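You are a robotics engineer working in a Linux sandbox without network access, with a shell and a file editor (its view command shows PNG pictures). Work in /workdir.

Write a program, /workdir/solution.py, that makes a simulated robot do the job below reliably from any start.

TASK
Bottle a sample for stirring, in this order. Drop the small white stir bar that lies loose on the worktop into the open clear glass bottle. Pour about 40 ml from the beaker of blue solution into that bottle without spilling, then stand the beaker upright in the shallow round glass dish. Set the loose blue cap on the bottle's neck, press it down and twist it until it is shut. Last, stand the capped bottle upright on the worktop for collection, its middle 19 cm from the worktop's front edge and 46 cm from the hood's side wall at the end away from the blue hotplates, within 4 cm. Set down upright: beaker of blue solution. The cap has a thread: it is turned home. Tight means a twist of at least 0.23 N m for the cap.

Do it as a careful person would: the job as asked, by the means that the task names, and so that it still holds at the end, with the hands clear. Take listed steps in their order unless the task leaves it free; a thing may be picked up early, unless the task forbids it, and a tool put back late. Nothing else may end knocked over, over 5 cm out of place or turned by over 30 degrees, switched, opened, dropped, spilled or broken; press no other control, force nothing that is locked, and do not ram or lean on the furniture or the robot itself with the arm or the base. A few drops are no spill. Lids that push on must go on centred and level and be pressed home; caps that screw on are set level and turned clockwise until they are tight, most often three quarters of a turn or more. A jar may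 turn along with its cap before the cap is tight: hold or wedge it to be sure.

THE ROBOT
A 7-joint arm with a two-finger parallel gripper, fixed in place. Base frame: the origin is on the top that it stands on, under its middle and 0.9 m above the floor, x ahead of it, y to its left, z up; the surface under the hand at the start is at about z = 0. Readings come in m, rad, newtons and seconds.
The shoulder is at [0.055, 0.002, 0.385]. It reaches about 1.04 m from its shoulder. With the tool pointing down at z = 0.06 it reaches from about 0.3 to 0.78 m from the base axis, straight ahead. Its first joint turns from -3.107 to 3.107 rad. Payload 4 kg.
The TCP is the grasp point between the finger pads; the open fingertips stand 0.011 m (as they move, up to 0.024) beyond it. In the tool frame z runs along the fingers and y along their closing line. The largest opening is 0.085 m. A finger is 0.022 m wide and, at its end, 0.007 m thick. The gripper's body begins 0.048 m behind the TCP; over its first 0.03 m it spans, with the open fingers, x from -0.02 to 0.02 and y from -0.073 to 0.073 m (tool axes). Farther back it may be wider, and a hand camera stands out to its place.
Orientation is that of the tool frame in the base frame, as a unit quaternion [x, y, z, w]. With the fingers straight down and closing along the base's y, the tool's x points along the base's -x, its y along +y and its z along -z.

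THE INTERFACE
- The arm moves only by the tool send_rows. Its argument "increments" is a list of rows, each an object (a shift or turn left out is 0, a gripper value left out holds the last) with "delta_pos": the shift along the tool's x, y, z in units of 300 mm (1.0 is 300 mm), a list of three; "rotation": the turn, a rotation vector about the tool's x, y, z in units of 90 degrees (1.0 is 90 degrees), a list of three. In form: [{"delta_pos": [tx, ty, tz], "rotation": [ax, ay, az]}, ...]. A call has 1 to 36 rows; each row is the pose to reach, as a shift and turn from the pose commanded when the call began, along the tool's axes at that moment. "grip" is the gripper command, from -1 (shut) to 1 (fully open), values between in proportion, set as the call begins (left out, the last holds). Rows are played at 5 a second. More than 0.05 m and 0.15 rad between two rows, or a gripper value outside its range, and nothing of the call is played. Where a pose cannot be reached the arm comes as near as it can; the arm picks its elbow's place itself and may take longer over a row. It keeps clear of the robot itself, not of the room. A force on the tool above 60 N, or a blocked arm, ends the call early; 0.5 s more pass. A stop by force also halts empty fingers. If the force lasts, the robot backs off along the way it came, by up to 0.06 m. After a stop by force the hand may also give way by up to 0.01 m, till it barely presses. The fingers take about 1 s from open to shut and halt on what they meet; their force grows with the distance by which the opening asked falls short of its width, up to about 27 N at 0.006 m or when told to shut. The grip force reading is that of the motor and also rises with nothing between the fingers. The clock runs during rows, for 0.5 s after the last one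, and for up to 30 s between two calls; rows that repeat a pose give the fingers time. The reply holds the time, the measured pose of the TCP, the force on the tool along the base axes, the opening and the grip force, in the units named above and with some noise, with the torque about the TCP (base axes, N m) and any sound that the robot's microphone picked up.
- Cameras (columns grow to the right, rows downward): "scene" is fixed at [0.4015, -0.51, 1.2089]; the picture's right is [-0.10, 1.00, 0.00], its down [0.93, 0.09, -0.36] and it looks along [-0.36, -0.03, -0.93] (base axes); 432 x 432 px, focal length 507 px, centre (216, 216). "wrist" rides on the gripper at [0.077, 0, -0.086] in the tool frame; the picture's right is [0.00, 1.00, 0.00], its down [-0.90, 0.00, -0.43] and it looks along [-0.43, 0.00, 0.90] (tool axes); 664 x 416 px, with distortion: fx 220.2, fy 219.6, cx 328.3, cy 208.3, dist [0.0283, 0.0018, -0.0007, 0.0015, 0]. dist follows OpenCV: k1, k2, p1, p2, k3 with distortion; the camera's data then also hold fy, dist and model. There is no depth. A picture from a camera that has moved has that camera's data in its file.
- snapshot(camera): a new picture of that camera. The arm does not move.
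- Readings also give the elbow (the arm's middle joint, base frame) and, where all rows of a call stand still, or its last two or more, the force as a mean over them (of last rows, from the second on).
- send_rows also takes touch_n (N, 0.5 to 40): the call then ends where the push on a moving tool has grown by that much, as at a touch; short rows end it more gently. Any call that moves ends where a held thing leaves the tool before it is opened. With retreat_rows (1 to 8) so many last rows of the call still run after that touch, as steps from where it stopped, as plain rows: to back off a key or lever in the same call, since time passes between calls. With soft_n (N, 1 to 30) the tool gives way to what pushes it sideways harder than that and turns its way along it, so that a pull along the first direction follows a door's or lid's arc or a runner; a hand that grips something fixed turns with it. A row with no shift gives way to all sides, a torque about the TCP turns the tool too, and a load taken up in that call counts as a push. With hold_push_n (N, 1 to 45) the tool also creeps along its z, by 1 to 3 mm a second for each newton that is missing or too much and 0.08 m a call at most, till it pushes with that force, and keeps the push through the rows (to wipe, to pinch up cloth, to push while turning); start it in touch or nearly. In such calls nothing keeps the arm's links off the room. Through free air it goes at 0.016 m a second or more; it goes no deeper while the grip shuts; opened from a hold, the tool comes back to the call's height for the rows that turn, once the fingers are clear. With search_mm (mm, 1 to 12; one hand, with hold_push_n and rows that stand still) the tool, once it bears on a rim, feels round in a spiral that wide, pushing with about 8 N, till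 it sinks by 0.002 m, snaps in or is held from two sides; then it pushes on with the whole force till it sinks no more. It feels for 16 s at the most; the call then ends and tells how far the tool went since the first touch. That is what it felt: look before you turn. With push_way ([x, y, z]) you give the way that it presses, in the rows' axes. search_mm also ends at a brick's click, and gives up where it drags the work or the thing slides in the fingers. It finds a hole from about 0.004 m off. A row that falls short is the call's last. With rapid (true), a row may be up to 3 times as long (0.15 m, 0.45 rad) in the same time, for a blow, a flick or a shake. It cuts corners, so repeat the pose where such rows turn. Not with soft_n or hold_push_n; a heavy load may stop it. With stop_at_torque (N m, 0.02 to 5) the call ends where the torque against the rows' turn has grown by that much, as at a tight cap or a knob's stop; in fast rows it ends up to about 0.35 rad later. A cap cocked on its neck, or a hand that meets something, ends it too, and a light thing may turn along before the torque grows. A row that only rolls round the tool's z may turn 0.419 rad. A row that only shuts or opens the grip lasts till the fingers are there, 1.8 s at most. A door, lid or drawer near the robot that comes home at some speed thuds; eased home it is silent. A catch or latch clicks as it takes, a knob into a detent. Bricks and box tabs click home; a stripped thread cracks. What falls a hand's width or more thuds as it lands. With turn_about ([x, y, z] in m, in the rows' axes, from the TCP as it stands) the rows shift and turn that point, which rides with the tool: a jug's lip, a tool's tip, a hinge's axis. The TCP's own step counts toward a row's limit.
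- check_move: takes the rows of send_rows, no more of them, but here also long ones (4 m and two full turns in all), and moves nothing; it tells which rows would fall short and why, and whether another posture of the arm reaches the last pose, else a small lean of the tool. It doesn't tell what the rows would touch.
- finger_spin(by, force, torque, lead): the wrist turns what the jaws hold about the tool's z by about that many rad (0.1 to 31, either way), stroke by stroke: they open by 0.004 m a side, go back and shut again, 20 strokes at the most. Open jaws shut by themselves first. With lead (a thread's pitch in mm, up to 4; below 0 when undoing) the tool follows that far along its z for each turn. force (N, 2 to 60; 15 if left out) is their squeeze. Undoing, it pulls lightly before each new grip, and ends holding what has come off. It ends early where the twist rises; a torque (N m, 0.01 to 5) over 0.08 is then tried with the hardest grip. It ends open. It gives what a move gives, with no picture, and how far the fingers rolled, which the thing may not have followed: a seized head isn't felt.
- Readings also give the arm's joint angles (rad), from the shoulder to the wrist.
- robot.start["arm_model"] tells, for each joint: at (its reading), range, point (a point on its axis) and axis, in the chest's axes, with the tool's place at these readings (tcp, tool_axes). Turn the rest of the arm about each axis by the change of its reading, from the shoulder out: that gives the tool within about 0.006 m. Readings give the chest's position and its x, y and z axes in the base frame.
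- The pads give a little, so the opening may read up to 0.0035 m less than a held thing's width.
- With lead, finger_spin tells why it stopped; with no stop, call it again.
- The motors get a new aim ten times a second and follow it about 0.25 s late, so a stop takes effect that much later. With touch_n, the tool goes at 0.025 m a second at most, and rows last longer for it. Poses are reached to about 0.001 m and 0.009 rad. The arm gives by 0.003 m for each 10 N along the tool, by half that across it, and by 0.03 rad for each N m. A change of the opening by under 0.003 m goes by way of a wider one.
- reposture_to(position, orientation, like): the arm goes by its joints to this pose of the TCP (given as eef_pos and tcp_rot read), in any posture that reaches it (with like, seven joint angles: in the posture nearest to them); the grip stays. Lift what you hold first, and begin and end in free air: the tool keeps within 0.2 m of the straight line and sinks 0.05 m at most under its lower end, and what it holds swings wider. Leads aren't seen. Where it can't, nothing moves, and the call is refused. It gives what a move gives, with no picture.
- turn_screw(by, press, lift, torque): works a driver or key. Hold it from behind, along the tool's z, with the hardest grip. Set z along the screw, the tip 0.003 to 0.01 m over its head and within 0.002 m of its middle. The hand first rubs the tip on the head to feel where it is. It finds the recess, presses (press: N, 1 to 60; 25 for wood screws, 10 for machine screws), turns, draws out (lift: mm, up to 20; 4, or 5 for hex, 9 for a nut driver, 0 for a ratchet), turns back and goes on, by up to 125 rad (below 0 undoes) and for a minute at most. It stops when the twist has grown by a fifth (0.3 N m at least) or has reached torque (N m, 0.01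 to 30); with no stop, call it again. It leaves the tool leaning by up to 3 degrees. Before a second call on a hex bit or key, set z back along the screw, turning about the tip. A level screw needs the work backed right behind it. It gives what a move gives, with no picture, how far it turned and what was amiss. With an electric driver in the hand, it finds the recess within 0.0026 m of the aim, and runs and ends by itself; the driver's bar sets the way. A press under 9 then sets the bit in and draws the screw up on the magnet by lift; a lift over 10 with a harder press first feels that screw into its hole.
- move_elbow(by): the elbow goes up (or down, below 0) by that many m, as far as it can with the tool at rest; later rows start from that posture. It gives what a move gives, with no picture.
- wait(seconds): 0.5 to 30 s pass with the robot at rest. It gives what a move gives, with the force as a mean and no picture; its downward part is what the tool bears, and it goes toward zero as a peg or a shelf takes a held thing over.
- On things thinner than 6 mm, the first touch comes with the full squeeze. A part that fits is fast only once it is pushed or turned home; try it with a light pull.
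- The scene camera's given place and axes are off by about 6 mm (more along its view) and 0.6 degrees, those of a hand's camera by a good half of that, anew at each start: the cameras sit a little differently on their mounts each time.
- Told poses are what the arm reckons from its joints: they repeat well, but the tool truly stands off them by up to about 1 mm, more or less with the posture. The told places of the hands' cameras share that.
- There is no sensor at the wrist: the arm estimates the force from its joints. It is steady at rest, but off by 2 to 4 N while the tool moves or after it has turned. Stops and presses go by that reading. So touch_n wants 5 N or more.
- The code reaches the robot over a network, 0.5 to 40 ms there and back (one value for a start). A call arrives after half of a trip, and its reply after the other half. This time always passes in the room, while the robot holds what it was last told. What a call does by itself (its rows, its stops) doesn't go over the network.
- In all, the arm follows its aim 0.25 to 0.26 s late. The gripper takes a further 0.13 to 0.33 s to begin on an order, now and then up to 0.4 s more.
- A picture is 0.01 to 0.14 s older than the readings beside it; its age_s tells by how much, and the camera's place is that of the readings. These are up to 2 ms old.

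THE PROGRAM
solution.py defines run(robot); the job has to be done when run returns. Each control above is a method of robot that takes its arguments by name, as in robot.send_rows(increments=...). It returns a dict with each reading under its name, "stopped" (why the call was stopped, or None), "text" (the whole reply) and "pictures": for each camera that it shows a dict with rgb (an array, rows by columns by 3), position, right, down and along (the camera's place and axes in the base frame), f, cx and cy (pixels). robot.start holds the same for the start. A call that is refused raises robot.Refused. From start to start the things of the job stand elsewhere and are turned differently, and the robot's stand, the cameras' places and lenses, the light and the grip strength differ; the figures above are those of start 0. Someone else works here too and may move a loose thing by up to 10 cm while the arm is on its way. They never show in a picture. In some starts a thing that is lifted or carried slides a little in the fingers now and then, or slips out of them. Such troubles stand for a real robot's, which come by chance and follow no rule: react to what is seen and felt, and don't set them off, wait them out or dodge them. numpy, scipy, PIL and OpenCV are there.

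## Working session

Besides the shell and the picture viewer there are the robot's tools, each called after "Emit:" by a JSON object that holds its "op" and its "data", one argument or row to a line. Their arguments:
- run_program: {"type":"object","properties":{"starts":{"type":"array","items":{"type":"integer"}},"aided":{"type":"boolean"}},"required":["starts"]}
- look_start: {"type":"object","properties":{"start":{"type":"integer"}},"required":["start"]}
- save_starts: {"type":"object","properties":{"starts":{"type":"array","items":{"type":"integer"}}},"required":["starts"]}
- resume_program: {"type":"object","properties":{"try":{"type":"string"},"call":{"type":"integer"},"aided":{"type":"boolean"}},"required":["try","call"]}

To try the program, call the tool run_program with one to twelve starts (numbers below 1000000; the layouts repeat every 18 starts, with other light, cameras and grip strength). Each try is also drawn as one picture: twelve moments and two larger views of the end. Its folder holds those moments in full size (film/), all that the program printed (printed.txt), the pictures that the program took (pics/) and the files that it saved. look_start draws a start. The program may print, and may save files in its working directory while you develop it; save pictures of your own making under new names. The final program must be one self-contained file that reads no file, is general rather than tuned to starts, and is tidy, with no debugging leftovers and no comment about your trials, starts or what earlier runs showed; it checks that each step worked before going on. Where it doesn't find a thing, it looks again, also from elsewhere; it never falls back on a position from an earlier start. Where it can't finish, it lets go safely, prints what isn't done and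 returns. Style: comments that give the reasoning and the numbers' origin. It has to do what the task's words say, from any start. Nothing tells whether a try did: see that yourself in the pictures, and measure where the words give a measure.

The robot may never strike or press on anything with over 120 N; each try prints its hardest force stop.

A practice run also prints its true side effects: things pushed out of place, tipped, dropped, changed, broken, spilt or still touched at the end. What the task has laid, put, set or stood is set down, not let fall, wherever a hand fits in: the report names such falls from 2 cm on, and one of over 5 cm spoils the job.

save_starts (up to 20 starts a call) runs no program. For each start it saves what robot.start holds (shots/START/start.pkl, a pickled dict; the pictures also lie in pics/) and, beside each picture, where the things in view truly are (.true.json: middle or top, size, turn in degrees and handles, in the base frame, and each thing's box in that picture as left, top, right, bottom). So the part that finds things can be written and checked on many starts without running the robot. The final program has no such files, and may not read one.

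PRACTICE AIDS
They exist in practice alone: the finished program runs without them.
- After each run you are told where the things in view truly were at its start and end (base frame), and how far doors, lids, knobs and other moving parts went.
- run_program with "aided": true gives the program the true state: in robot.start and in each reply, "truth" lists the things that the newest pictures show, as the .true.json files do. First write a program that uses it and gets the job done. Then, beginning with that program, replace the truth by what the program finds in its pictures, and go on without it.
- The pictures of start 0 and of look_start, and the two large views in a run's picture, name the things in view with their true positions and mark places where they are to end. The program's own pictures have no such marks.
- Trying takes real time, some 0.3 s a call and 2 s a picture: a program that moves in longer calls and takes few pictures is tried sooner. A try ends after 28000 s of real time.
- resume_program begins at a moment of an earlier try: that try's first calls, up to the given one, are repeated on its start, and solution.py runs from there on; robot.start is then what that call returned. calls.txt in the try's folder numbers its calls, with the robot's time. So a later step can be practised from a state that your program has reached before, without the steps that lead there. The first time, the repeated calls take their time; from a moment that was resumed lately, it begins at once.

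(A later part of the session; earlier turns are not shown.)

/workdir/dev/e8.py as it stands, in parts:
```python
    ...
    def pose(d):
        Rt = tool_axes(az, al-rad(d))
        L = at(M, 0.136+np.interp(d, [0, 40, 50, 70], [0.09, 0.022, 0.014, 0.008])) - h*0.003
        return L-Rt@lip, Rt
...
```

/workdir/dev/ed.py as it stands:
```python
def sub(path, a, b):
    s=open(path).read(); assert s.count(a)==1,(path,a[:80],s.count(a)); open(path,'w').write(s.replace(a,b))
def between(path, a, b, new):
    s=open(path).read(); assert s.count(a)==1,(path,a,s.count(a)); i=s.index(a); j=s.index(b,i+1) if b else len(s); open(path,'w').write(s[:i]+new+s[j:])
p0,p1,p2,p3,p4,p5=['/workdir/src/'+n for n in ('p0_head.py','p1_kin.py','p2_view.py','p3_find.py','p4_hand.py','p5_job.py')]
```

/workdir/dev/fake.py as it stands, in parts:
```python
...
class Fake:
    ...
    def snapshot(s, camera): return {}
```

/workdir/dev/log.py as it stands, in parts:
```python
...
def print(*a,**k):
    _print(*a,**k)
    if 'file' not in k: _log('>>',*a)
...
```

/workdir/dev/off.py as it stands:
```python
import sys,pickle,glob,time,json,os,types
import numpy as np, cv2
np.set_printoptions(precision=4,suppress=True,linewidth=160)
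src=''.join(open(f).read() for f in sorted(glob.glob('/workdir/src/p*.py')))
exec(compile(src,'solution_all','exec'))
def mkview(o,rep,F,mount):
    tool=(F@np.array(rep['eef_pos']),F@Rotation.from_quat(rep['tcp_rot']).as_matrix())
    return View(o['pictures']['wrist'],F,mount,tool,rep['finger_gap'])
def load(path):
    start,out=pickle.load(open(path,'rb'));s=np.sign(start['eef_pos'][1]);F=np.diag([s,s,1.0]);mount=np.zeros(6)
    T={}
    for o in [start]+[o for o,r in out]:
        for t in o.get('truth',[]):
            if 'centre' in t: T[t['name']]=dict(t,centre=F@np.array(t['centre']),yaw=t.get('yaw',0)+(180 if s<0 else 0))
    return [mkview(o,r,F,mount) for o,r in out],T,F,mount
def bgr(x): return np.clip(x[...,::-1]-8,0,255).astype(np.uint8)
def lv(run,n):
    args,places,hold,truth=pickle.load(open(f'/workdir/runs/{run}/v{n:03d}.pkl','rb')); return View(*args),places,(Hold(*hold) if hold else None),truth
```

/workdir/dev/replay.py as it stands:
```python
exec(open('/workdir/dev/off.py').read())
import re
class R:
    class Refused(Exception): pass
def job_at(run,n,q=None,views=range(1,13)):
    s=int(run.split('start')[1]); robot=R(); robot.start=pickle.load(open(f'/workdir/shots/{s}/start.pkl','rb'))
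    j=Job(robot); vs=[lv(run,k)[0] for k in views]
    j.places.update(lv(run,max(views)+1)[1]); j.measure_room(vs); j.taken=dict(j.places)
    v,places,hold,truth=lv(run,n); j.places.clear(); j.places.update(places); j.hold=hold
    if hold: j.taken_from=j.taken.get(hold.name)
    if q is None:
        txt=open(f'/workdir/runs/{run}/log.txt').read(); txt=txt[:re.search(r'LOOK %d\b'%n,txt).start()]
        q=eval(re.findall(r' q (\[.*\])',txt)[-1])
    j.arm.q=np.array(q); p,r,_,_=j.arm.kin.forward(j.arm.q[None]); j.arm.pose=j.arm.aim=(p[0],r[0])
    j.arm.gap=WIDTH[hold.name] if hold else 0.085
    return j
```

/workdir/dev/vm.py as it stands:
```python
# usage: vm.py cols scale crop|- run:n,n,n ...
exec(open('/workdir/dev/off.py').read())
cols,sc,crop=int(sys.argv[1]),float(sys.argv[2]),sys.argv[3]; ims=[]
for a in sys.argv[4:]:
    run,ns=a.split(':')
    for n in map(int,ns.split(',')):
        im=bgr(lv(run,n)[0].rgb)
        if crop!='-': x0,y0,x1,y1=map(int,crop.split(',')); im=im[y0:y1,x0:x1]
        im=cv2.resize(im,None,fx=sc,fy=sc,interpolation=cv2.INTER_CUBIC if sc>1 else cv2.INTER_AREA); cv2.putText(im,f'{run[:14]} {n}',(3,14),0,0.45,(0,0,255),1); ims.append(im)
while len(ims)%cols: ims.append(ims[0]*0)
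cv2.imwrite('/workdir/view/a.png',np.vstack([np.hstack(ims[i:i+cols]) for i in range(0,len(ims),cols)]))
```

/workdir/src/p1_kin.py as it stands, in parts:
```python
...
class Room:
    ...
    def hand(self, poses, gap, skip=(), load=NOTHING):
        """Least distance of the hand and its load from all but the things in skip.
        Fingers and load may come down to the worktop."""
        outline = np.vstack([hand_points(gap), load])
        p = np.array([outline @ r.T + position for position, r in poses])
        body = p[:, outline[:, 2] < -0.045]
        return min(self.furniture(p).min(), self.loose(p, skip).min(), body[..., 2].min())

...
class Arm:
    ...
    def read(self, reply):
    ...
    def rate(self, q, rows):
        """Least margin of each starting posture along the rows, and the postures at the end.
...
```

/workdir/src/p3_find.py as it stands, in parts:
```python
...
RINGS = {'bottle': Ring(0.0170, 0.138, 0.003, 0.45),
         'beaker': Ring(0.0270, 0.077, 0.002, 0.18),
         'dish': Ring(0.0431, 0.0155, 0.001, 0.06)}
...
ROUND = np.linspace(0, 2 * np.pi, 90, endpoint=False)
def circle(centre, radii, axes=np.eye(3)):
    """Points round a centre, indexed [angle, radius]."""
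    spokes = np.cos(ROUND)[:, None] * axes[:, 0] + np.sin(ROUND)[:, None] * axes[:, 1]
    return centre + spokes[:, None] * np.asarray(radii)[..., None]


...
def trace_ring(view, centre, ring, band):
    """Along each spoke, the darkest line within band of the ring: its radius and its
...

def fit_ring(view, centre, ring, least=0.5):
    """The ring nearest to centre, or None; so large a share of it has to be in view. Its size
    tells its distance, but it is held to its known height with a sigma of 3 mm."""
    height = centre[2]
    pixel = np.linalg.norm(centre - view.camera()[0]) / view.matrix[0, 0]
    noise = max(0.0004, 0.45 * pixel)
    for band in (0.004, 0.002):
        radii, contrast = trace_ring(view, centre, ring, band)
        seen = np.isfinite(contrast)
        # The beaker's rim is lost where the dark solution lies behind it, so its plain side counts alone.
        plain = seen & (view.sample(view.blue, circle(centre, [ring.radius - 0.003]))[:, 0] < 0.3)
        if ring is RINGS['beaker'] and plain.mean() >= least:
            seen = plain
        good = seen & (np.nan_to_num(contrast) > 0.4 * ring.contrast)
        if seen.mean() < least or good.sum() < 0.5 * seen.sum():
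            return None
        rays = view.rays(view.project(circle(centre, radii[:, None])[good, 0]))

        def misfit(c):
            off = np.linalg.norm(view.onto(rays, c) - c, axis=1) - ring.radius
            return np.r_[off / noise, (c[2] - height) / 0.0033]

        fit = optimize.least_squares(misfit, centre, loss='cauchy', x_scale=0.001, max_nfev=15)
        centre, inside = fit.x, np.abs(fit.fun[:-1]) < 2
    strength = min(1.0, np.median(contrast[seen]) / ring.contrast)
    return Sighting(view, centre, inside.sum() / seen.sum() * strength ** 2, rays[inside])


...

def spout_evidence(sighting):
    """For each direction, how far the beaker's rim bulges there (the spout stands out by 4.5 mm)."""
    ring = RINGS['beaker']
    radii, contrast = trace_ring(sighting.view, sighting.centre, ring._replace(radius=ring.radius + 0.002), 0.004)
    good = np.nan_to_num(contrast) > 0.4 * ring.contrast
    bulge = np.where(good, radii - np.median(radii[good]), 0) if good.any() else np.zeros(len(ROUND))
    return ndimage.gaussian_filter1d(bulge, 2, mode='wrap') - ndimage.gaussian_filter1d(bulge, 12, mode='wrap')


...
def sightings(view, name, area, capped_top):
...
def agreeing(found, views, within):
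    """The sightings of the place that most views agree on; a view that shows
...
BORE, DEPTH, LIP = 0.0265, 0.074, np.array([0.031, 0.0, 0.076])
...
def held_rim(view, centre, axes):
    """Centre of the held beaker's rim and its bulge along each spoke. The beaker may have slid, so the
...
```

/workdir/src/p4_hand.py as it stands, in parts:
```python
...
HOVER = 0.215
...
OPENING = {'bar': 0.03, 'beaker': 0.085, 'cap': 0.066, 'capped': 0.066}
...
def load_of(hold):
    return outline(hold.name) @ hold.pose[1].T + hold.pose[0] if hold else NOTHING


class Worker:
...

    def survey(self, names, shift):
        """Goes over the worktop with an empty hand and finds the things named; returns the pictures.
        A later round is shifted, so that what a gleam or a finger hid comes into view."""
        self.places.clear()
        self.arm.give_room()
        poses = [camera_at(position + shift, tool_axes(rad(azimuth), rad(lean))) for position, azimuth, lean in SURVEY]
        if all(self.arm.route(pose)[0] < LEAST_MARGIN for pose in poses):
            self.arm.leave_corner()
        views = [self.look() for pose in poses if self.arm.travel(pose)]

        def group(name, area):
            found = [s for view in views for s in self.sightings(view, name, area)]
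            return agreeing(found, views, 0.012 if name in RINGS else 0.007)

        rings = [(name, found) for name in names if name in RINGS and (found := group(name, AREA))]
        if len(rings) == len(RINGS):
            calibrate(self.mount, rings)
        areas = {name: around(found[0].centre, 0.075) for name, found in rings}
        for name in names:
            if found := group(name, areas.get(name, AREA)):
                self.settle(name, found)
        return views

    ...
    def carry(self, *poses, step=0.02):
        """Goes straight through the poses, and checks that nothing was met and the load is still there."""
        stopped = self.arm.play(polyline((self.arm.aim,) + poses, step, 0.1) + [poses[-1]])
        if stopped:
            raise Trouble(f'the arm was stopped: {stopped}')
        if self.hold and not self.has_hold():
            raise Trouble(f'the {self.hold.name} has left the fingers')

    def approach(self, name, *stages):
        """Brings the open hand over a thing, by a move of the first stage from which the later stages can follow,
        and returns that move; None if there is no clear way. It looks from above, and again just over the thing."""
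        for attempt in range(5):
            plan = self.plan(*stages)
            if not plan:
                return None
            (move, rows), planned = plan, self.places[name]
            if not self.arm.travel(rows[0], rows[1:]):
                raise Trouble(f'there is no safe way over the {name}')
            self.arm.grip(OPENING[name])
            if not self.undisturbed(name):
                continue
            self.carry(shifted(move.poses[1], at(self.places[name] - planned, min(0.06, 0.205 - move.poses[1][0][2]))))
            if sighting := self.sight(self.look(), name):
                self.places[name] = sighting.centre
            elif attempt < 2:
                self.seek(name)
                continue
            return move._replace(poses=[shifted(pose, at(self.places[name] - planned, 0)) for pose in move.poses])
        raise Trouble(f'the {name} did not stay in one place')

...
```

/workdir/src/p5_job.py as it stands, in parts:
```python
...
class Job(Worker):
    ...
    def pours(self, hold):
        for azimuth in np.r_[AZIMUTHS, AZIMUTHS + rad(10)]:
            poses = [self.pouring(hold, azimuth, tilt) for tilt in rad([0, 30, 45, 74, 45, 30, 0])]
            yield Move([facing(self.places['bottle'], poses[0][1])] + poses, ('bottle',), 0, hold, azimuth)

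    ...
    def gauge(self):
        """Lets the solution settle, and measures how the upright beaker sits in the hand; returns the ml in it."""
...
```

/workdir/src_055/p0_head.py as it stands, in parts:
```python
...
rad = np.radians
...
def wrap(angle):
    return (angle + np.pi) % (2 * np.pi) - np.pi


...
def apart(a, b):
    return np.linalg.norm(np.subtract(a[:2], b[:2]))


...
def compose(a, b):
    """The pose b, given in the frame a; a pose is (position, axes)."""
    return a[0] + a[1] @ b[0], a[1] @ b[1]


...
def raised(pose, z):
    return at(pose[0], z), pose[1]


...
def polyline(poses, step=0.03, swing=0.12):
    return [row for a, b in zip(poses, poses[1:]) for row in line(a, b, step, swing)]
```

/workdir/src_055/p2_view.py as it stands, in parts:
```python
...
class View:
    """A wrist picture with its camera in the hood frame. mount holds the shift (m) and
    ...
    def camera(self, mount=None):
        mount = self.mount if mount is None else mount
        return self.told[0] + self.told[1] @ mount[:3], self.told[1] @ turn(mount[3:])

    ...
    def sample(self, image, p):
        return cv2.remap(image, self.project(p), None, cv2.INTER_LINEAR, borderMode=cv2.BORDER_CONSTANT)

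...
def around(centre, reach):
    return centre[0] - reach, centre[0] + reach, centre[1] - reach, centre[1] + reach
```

View /workdir/view/a.png

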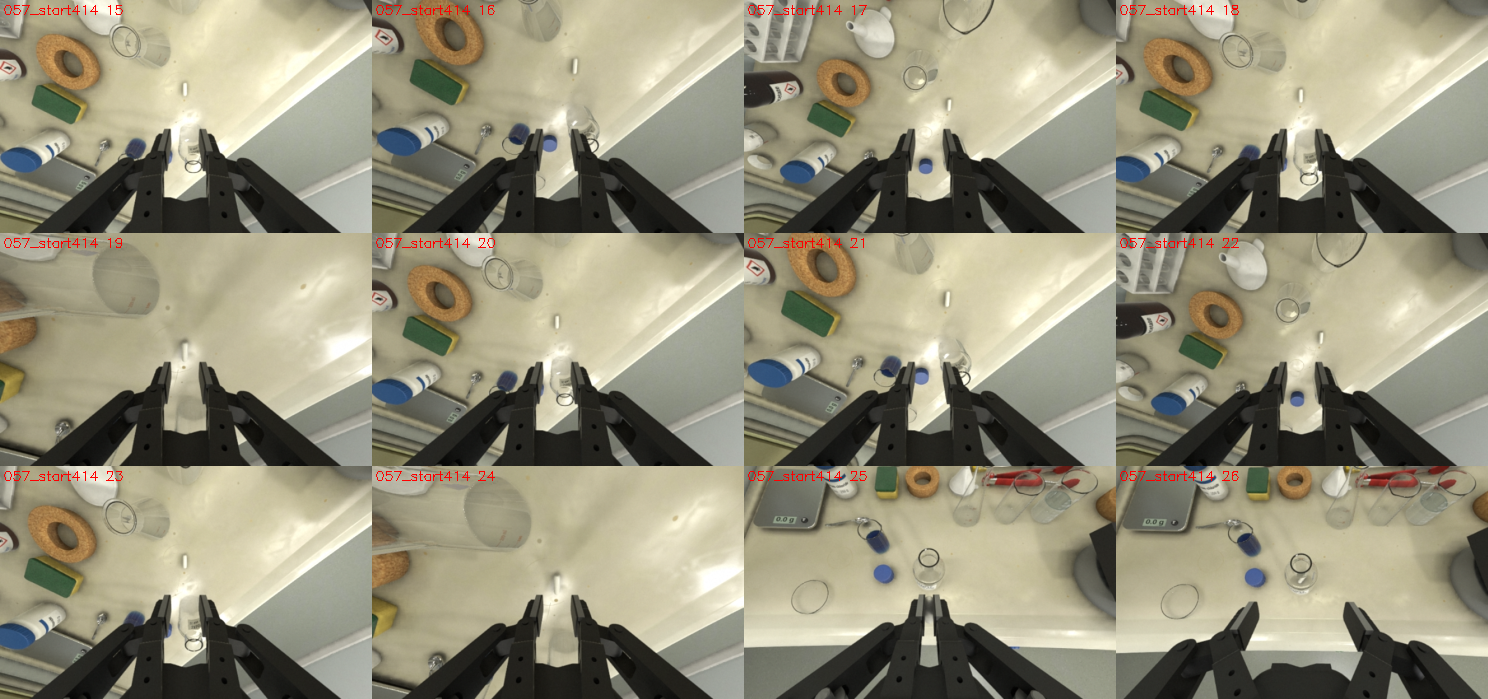

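Emit:
{"op": "save_starts", "data": {
  "starts": [414,417,418]
}}

```text
shots/414: start.pkl, pics/000_scene.true.json, pics/000_wrist.true.json
shots/417: start.pkl, pics/000_scene.true.json, pics/000_wrist.true.json
shots/418: start.pkl, pics/000_scene.true.json, pics/000_wrist.true.json
```

```bash
cd /workdir && sleep 20; cat > /tmp/t.py <<'E'
exec(open('/workdir/dev/replay.py').read())
for run,n in (('057_start414',30),('055_start410',40)):
    j=job_at(run,n); a=j.arm; v=lv(run,n)[0]
    j.look=lambda: v; j.robot.wait=lambda seconds: None; a.pose=a.aim=v.tool
    h0=j.hold; j.gauge(); h1=j.hold
    print(run,'hold change',Rotation.from_matrix(h0.pose[1].T@h1.pose[1]).as_rotvec()*57.3,h1.pose[0]-h0.pose[0],'q',a.q)
    for hold in (h0,h1):
        R_=[]
        for move in j.pours(hold):
            load=load_of(hold); last=a.aim
            way=polyline([last, raised(last, max(last[0][2], move.poses[0][0][2])), move.poses[0]], 0.04, 0.2); own=polyline(move.poses,0.04,0.2)
            c=0.006+j.room.hand(own,OPENING['beaker'],('bottle','beaker'),load); w=0.006+j.room.hand(way,0.055,('beaker',),load)
            r=a.rate(a.q[None],way+own)[0][0]; rw=a.rate(a.q[None],way)[0][0]
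            R_.append((round(min(c,w,r+0.004),4),round(np.degrees(move.azimuth)),round(c,3),round(w,3),round(r,3),round(rw,3)))
        print('  ',[tuple(map(float,x)) for x in sorted(R_)[::-1][:4]])
E
python3 /tmp/t.py
```

```text
057_start414 hold change [  0.       0.     -42.1781] [0.0008 0.0005 0.0002] q [-1.087  1.412  1.428  0.918 -0.599  1.326 -1.34 ]
   [(0.0467, 330.0, 0.066, 0.047, 0.043, 0.043), (0.0421, 340.0, 0.066, 0.042, 0.053, 0.06), (0.039, 350.0, 0.066, 0.039, 0.044, 0.06), (0.0381, 0.0, 0.066, 0.038, 0.039, 0.06)]
   [(-0.0037, 260.0, 0.066, 0.063, -0.008, -0.008), (-0.0082, 210.0, 0.066, 0.066, -0.012, -0.012), (-0.0086, 320.0, 0.066, 0.039, -0.013, 0.06), (-0.0086, 220.0, 0.066, 0.066, -0.013, -0.013)]
055_start410 hold change [-0.2734 -0.8815  0.2112] [-0.0026  0.0006  0.0028] q [ 1.182  1.382 -1.04   0.609  0.237  1.246  1.435]
   [(0.0071, 190.0, 0.066, 0.052, 0.003, 0.039), (-0.0015, 180.0, 0.066, 0.046, -0.006, 0.03), (-0.0082, 200.0, 0.066, 0.06, -0.012, 0.046), (-0.0092, 260.0, 0.066, 0.066, -0.013, -0.013)]
   [(0.0035, 190.0, 0.066, 0.049, -0.001, 0.041), (-0.003, 240.0, 0.066, 0.066, -0.007, -0.007), (-0.004, 180.0, 0.066, 0.042, -0.008, 0.034), (-0.008, 200.0, 0.066, 0.057, -0.012, 0.046)]
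```

```bash
cd /workdir && cat > /tmp/prep.py <<'E'
exec(open('/workdir/dev/off.py').read())
from multiprocessing import Pool
LAY={}
for d in glob.glob('shots/*'):
    T={t['name']:t for g in glob.glob(d+'/pics/*.true.json') for t in json.load(open(g))['things']}
    if 'beaker of blue solution' in T: LAY.setdefault(int(d[6:])%18,[]).append(T['beaker of blue solution'])
def job(d):
    s=d.split('start')[1]
    if not s.isdigit() or not os.path.exists(d+'/v012.pkl'): return None
    t=LAY[int(s)%18][0]
    mount=np.zeros(6); views=[]
    try:
      for n in range(1,13):
        a,pl,_,_=pickle.load(open(f'{d}/v{n:03d}.pkl','rb'))
        if pl: break
        views.append(View(a[0],a[1],mount,*a[3:])); F=a[1]
    except Exception: return None
    if len(views)<8: return None
    c=F@np.array(t['centre']); yaw=rad(t['yaw']+180+(180 if F[0,0]<0 else 0))
    g=agreeing([s for v in views for s in sightings(v,'beaker',around(c,0.075),0.147)],views,0.012)
    out=[]
    for s in g:
        ring=RINGS['beaker']; radii,contrast=trace_ring(s.view,s.centre,ring._replace(radius=ring.radius+0.002),0.004)
        blue=s.view.sample(s.view.blue,circle(s.centre,[ring.radius-0.003,ring.radius]))
        out.append((s.score,np.sum((s.centre-s.view.camera()[0])**2),radii,contrast,blue))
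    return d,yaw,out
if __name__=='__main__':
    print([(k,len({t['yaw'] for t in v})) for k,v in sorted(LAY.items())])
    with Pool(2) as P: R=[r for r in P.map(job,sorted(glob.glob('runs/0[3-5]*'))) if r and r[2]]
    pickle.dump(R,open('/tmp/spout.pkl','wb')); print(len(R))
E
time python3 /tmp/prep.py; cat > /tmp/t.py <<'E'
exec(open('/workdir/dev/off.py').read())
R=pickle.load(open('/tmp/spout.pkl','rb')); G=lambda x,s:ndimage.gaussian_filter1d(x,s,mode='wrap')
def ev(o,mode):
    sc,d2,radii,contrast,blue=o; good=np.nan_to_num(contrast)>0.4*0.18
    if mode>=1: good&=blue[:,0]<0.3
    if not good.any(): return np.zeros(90)
    b=np.where(good,radii-np.median(radii[good]),0)
    if mode==2: b=np.clip(b,-0.0005,0.003)
    if mode==3: b=np.clip(b,-0.0005,0.002)
    return G(b,2)-G(b,12)
for mode in range(4):
  for pw in (2,1):
    E=[];Q=[]
    for d,yaw,O in R:
        w=np.array([o[0]/o[1] for o in O])**pw; e=w@[ev(o,mode) for o in O]/w.sum(); i=e.argmax()
        E.append(np.degrees(wrap(ROUND[i]-yaw))); k=np.abs(wrap(ROUND-yaw))<rad(25); Q.append(e[~k].max()/e[k].max())
    E=np.array(E);Q=np.array(Q); print(mode,pw,len(E),'bad',[(R[i][0][5:],round(E[i])) for i in np.flatnonzero(np.abs(E)>12)],'rival ratio',np.percentile(Q,[50,90,100]).round(2),'sd',E[np.abs(E)<12].std().round(1))
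E
python3 /tmp/t.py
```

```text
[(0, 1), (1, 1), (2, 1), (3, 1), (4, 1), (5, 1), (6, 1), (7, 1), (8, 1), (9, 1), (10, 1), (11, 1), (12, 1), (13, 1), (14, 1), (15, 1), (16, 1), (17, 1)]
66
0 2 66 bad [('035_start29', 78), ('043_start209', 74), ('057_start414', 50)] rival ratio [0.24 0.46 1.8 ] sd 2.4
0 1 66 bad [('035_start29', -150), ('057_start414', 50)] rival ratio [0.29 0.58 1.5 ] sd 2.4
1 2 66 bad [('043_start210', 14)] rival ratio [0.15 0.48 0.98] sd 3.0
1 1 66 bad [('043_start210', 94), ('048_start342', -70), ('055_start403', 165)] rival ratio [0.16 0.82 1.21] sd 3.0
2 2 66 bad [('043_start210', 14), ('048_start342', -70)] rival ratio [0.14 0.48 1.  ] sd 3.0
2 1 66 bad [('043_start210', 94), ('048_start342', -70), ('055_start403', 165)] rival ratio [0.16 0.78 1.24] sd 3.0
3 2 66 bad [('043_start210', 14), ('048_start342', -70)] rival ratio [0.16 0.49 1.03] sd 3.1
3 1 66 bad [('048_start342', -70), ('055_start403', 165)] rival ratio [0.18 0.75 1.28] sd 3.4
real	0m39.279s
user	1m2.717s
sys	0m9.020s
```

```bash
cd /workdir && cat > /tmp/t.py <<'E'
exec(open('/workdir/dev/off.py').read())
import re
G=lambda x,s:ndimage.gaussian_filter1d(x,s,mode='wrap')
LAY={}
for d in glob.glob('shots/*'):
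    T={t['name']:t for g in glob.glob(d+'/pics/*.true.json') for t in json.load(open(g))['things']}
    if 'beaker of blue solution' in T: LAY[int(d[6:])%18]=T['beaker of blue solution']
def ev(s,mode):
    ring=RINGS['beaker']; radii,contrast=trace_ring(s.view,s.centre,ring._replace(radius=ring.radius+0.002),0.004)
    good=np.nan_to_num(contrast)>0.4*0.18
    if mode: good&=s.view.sample(s.view.blue,circle(s.centre,[ring.radius-0.003]))[:,0]<0.3
    b=np.where(good,radii-np.median(radii[good]),0); return G(b,2)-G(b,12),good.mean()
rows=[];gs=[]
for d in sorted(glob.glob('runs/04[3-9]*')+glob.glob('runs/05*')):
    s=d.split('start')[1]
    if not s.isdigit() or not os.path.exists(d+'/log.txt'): continue
    txt=open(d+'/log.txt').read(); run=d[5:]
    for k,m in enumerate(re.finditer(r"l(-?\d+) gap[^\n]*\nLOOK (\d+)[^\n]*\nCALL sight \['beaker'\]",txt)):
        v,pl,h,_=lv(run,int(m.group(2))); S=[x for x in sightings(v,'beaker',around(pl['beaker'],0.07),0.147) if apart(x.centre,pl['beaker'])<0.006]
        if not S: continue
        sg=np.sign(LAY[int(s)%18]['centre'][1]); yaw=rad(LAY[int(s)%18]['yaw']+180+180*(sg<0))
        e,g=ev(S[0],1); i=e.argmax(); far=np.abs(wrap(ROUND-ROUND[i]))>rad(25)
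        rows.append((run,k,int(m.group(1)),round(g,2),round(1000*e[i],2),round(1000*e[far].max(),2),round(np.degrees(wrap(ROUND[i]-yaw))) if k==0 else None))
    for m in re.finditer(r"CALL gauge \[\]\nLOOK (\d+)",txt):
        v,pl,h,_=lv(run,int(m.group(1))); v.open[:]=1; base,axes=compose(v.tool,h.pose); rim,b=held_rim(v,base+axes[:,2]*LIP[2],axes)
        b=G(np.clip(b,-0.0005,0.004),2); f=b.copy(); f[np.cos(ROUND)<0.7]=0; gs.append((round(1000*f.max(),2),run,int(m.group(1)),round(1000*b[np.cos(ROUND)<0.7].max(),2)))
for lean in (0,20,40,45):
    r=[x for x in rows if abs(x[2]-lean)<3]
    if r: print(lean,len(r),'good',np.percentile([x[3] for x in r],[0,50]),'peak',np.percentile([x[4] for x in r],[0,10,50]),'rival',np.percentile([x[5] for x in r],[50,90,100]),'errs',sorted(x[6] for x in r if x[6] is not None)); print('   weak',[x for x in r if x[4]<1.0 or x[5]>0.6 or (x[6] is not None and abs(x[6])>10)][:10])
gs.sort(); print(len(gs),gs[:8],np.percentile([g[0] for g in gs],[10,50,90]),'elsewhere',np.percentile([g[3] for g in gs],[50,90,100]))
E
time python3 /tmp/t.py
```

```text
0 13 good [0.66 0.7 ] peak [0.34  0.464 1.68 ] rival [0.49  0.772 1.27 ] errs [-62, -14, -2, -2, -2, -1, -1, -1, 1, 1, 58]
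   weak [('043_start211', 0, 0, np.float64(0.71), np.float64(1.71), np.float64(0.8), -1), ('048_start217', 0, 0, np.float64(0.7), np.float64(0.45), np.float64(0.31), -62), ('048_start325', 0, 0, np.float64(0.69), np.float64(0.34), np.float64(0.32), 58), ('048_start342', 0, 0, np.float64(0.76), np.float64(1.86), np.float64(0.66), -2), ('055_start405', 0, 0, np.float64(0.74), np.float64(1.65), np.float64(1.27), -1), ('055_start408', 0, 0, np.float64(0.66), np.float64(1.68), np.float64(0.43), -14), ('057_start414', 1, 0, np.float64(0.7), np.float64(0.78), np.float64(0.56), None), ('057_start414', 3, 0, np.float64(0.7), np.float64(0.52), np.float64(0.31), None)]
20 7 good [0.69 0.7 ] peak [1.78 1.78 1.85] rival [0.29  0.328 0.34 ] errs [1, 1, 1, 2, 2, 2, 2]
   weak []
45 44 good [0.69 0.84] peak [1.74  1.83  1.915] rival [0.05 0.14 0.18] errs [-2, -2, -2, -2, -2, -2, -2, -2, -2, 0, 0, 0, 0, 0, 1, 1, 1, 1, 1, 1, 2]
   weak []
125 [(np.float64(0.95), '055_start410', 25, np.float64(3.64)), (np.float64(0.97), '043_start200', 24, np.float64(0.93)), (np.float64(1.17), '043_start201', 30, np.float64(0.36)), (np.float64(1.43), '043_start204', 25, np.float64(0.36)), (np.float64(1.65), '043_start208', 22, np.float64(0.28)), (np.float64(1.73), '057_start414', 71, np.float64(1.89)), (np.float64(1.8), '048_start214', 39, np.float64(0.41)), (np.float64(2.0), '043_start204', 22, np.float64(0.19))] [2.354 2.56  2.77 ] elsewhere [0.37 1.56 3.64]
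real	0m18.700s
user	0m29.479s
sys	0m3.401s
```

```bash
cd /workdir && python3 - <<'E'
exec(open('dev/ed.py').read())
sub(p3,'''def fit_ring(view, centre, ring, least=0.5):''','''def past_solution(view, centre):
    """The spokes on which the beaker's rim shows: it is lost where the dark solution lies behind it."""
    return view.sample(view.blue, circle(centre, [RINGS['beaker'].radius - 0.003]))[:, 0] < 0.3


def fit_ring(view, centre, ring, least=0.5):''')
between(p3,"        # The beaker's rim is lost where the dark solution lies behind it, so","        good = seen &",'''        if ring is RINGS['beaker'] and (plain := seen & past_solution(view, centre)).mean() >= least:
            seen = plain
''')
between(p3,'def spout_evidence(sighting):','    bulge = np.where(good','''def spout_evidence(sighting):
    """For each direction, how far the beaker's rim bulges there. The spout
    stands out by 4.5 mm, of which the smoothing leaves 1.8."""
    ring = RINGS['beaker']
    radii, contrast = trace_ring(sighting.view, sighting.centre, ring._replace(radius=ring.radius + 0.002), 0.004)
    good = (np.nan_to_num(contrast) > 0.4 * ring.contrast) & past_solution(sighting.view, sighting.centre)
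''')
sub(p4,'''    def survey(self, names, shift):''','''    def correct_spout(self, sighting):
        """From afar the solution may hide the spout. True if this close sighting shows it plainly elsewhere."""
        evidence = spout_evidence(sighting)
        angle = ROUND[evidence.argmax()]
        if evidence.max() < 0.0013 or abs(wrap(angle - self.angles['beaker'])) < rad(10):
            return False
        self.angles['beaker'] = angle
        return True

    def survey(self, names, shift):''')
sub(p4,'''                self.places[name] = sighting.centre
            elif attempt < 2:''','''                self.places[name] = sighting.centre
                if name == 'beaker' and self.correct_spout(sighting):
                    self.carry(raised(self.arm.aim, HOVER))
                    continue
            elif attempt < 2:''')
E
for s in 417 418; do grep -n "thud\|LOOK\|>> T" runs/057_start$s/log.txt | sed -n 13,28p | cut -c1-40 | tr '\n' ' '; echo; done; cat dev/tinb.py | head -30
```

```text
46:LOOK 13 50:LOOK 14 52:LOOK 15 54:LOOK 16 59:LOOK 17 74:LOOK 18 82:  98.4 [0.0349, 0.4988, 0.1659] az161 86:LOOK 19 88:LOOK 20 90:LOOK 21 92:LOOK 22 94:LOOK 23 96:LOOK 24 98:LOOK 25 99:>> Trouble: the bar does not show in  107:LOOK 26 
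49:LOOK 13 52:LOOK 14 67:LOOK 15 75:  99.7 [0.0107, 0.4747, 0.165] az40 l 79:LOOK 16 81:LOOK 17 83:LOOK 18 85:LOOK 19 87:LOOK 20 89:LOOK 21 91:LOOK 22 92:>> Trouble: the bar does not show in  98:LOOK 23 100:LOOK 24 102:LOOK 25 104:LOOK 26 
exec(open('/workdir/dev/off.py').read())
rows=[]
for a in sys.argv[1:]:
    run,ns=a.split(':'); ims=[]
    for n in map(int,ns.split(',')):
        v,places,hold,truth=lv(run,n); b=places['bottle']
        plane=grid(*around(b,0.05),0.007,0.0005)
        im=bgr(v.sample(v.rgb,plane)).copy()
        f=bar_sightings(v,around(b,0.03),0.07)
        for s in f:
            c=(s.centre-plane[0,0])/0.0005; cv2.circle(im,(int(c[1]),int(c[0])),3,(0,0,255),1)
        m,_=bar_match(v,np.add(around(b,0.024),[-0.022,0.022,-0.022,0.022]),0.002,rad(np.arange(0,180,15)),0.07)
        cv2.putText(im,f'{run[9:]} {n} m{m.max():.2f} '+' '.join('%.2f'%s.score for s in f),(3,12),0,0.4,(0,0,255),1); ims.append(im[:200,:200])
    rows.append(np.hstack(ims+[ims[0]*0]*(7-len(ims))))
cv2.imwrite('/workdir/view/a.png',np.vstack(rows))
```

```bash
cd /workdir && python3 dev/tinb.py 057_start417:19,20,21,22,23,24,25 057_start418:16,17,18,19,20,21,22
```

```text
(no output)
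```

View /workdir/view/a.png

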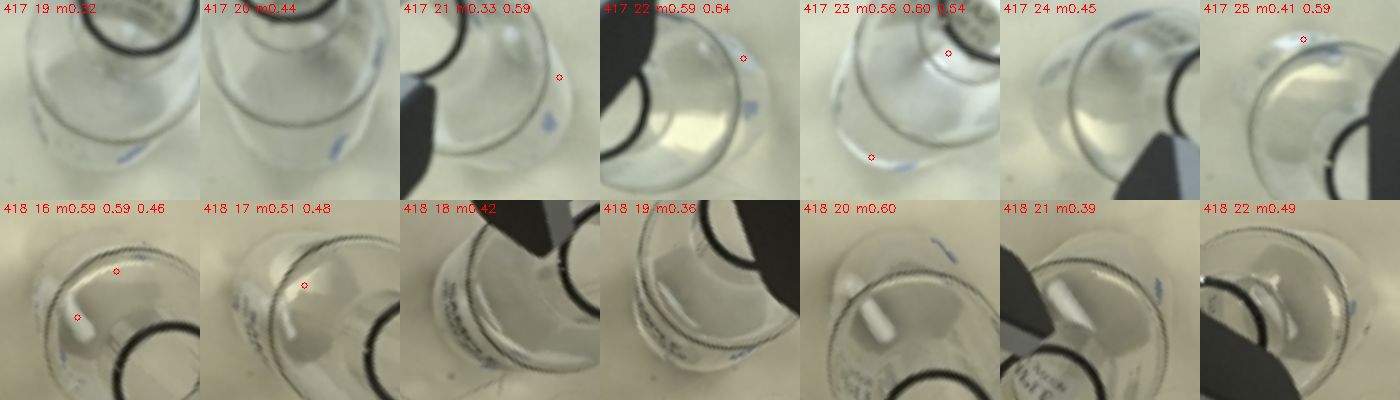

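```bash
cd /workdir && python3 dev/vm.py 4 1.35 200,60,470,330 057_start417:18,19,21,24,26,27,50,51,52,79,80,83; grep -n "contents_rest" runs/057_start417/log.txt | head
```

```text
604:CALL contents_rest []
610:END contents_rest True 0.2s
```

View /workdir/view/a.png

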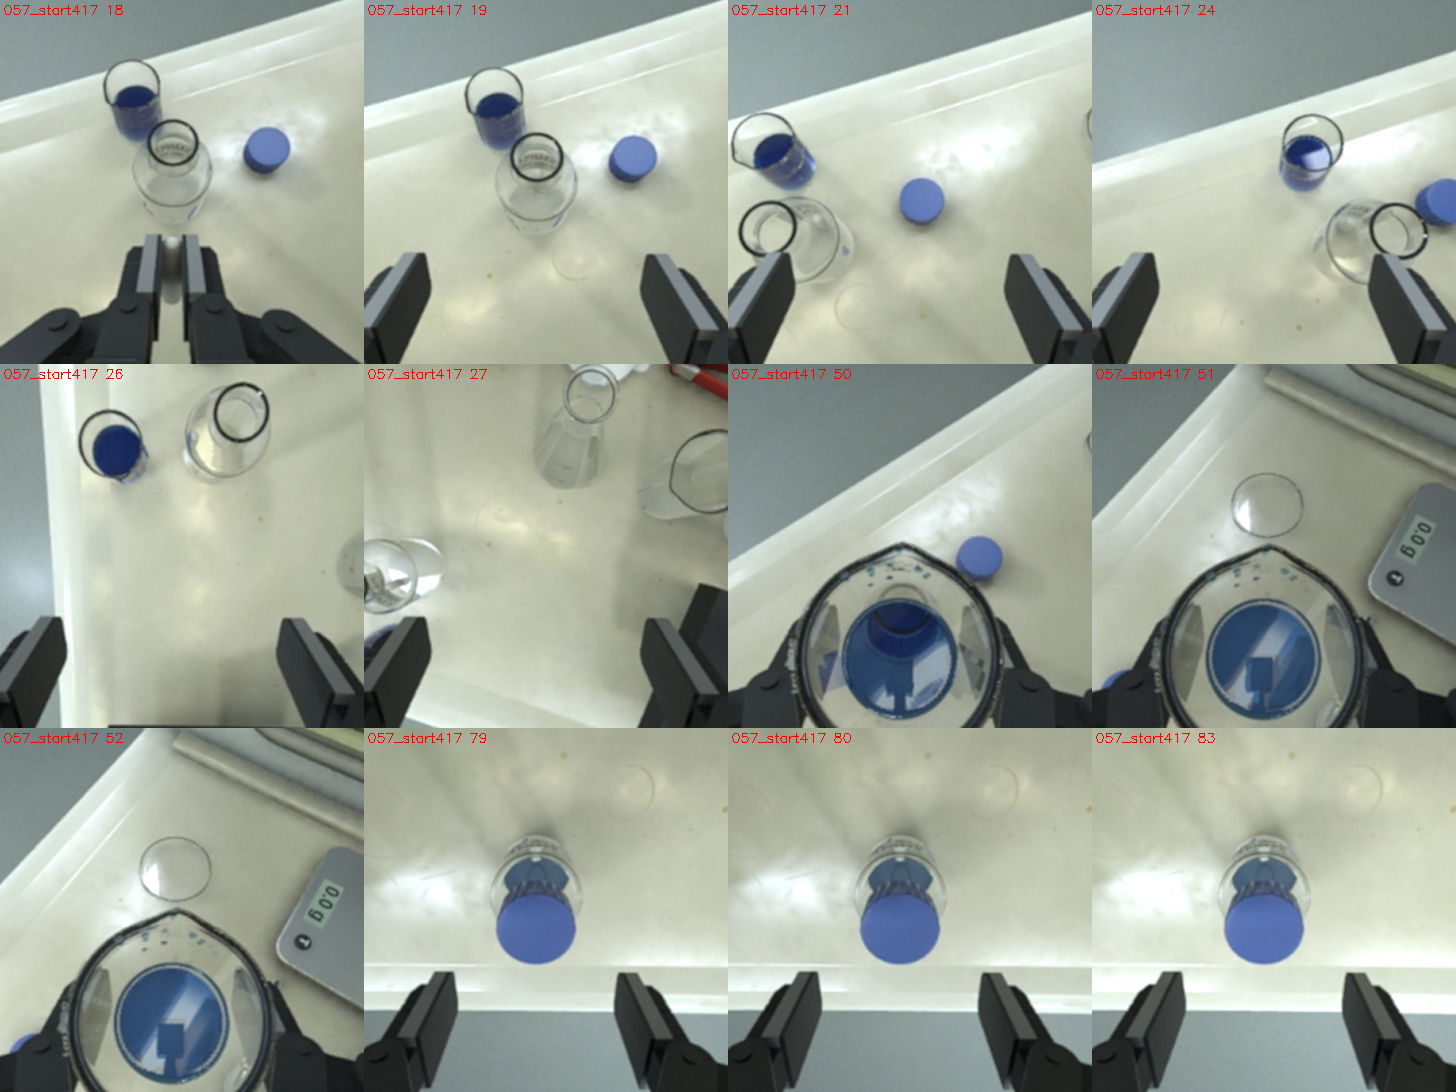

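```bash
cd /workdir && grep -n "snapshot" runs/057_start417/calls.txt | sed -n 19,21p; cat > solution.py <<'E'
def run(robot):
    for c in ('wrist','scene'):
        o=robot.snapshot(camera=c)
        print([(t['name'],t.get('centre'),t.get('tilt')) for t in o['truth'] if 'bar' in t['name'] or 'sample' in t['name']])
E
```

```text
55:55 103.1 s snapshot
57:57 104.5 s snapshot
59:59 106.2 s snapshot
```

Emit:
{"op": "resume_program", "data": {
  "try": "057_start417",
  "call": 57,
  "aided": true
}}

```text
start 417: the program ran to its end; ended at 105 s after 2 calls; force stops 0; side effects: none; picture: runs/063_start417/film.png
truly, at the start (base frame, m): long stir bar middle [0.136, 0.348, 0.005], turned -163.0 degrees; sample bottle middle [0.021, 0.503, 0.068], turned -109.0 degrees; beaker of blue solution middle [-0.077, 0.494, 0.038], turned 111.0 degrees; glass dish middle [0.007, 0.87, 0.007], turned 126.0 degrees; hood worktop front top [0.015, 0.41, 0.0], turned -90.0 degrees
truly, at the end (base frame, m): sample bottle middle [0.021, 0.503, 0.068], turned -109.0 degrees; beaker of blue solution middle [-0.077, 0.494, 0.038], turned 111.0 degrees; glass dish middle [0.007, 0.87, 0.007], turned 126.0 degrees; hood worktop front top [0.015, 0.41, 0.0], turned -90.0 degrees; conical flask middle [0.21, 0.38, 0.073], turned -90.0 degrees; cap middle [0.01, 0.62, 0.013], turned -90.0 degrees; cork ring middle [0.335, 0.52, 0.015], turned -90.0 degrees; small funnel middle [0.33, 0.38, 0.048], turned -90.0 degrees; teaspoon middle [0.18, 0.75, 0.007], turned -85.0 degrees; sponge middle [0.325, 0.635, 0.016]; lab beaker middle [0.21, 0.26, 0.048], turned -50.0 degrees; jar lid middle [0.31, 0.775, 0.09], turned -90.0 degrees; bottle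 cap middle [0.45, 0.615, 0.127], turned -104.0 degrees; test tube middle [0.458, 0.468, 0.079], turned 119.0 degrees; salt jar middle [0.31, 0.775, 0.047], turned -90.0 degrees; test tube middle [0.458, 0.408, 0.079], turned 107.0 degrees
truly, parts that move: water valve turns from 0 (shut) to 180 (open) degrees: 0 at the start, 0 to 0 on the way, 0 at the end; digital scale tare button slides from 0 (shut) to 2 (open) mm: -0 at the start, -0 to -0 on the way, -0 at the end; hood fan switch turns from -11 (shut) to 11 (open) degrees: 11 at the start, 11 to 11 on the way, 11 at the end; hood light switch turns from -11 (shut) to 11 (open) degrees: 11 at the start, 11 to 11 on the way, 11 at the end; dial turns from 0 (shut) to 355 (open) degrees: 0 at the start, 0 to 0 on the way, 0 at the end
[('long stir bar', [-0.003, 0.513, 0.022], 90), ('sample bottle', [0.021, 0.503, 0.068], 0)]
[('sample bottle', [0.021, 0.503, 0.068], 0)]
```

```bash
cd /workdir && python3 -m py_compile src/p*.py; awk 'length>120 {print FILENAME": "FNR}' src/*.py; wc -l src/*.py dev/log.py; cat src/p*.py dev/log.py > solution.py; python3 -m py_compile solution.py && echo ok
```

```text
   99 src/p0_head.py
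  359 src/p1_kin.py
   87 src/p2_view.py
  387 src/p3_find.py
  363 src/p4_hand.py
  539 src/p5_job.py
   72 dev/log.py
 1906 total
ok
```

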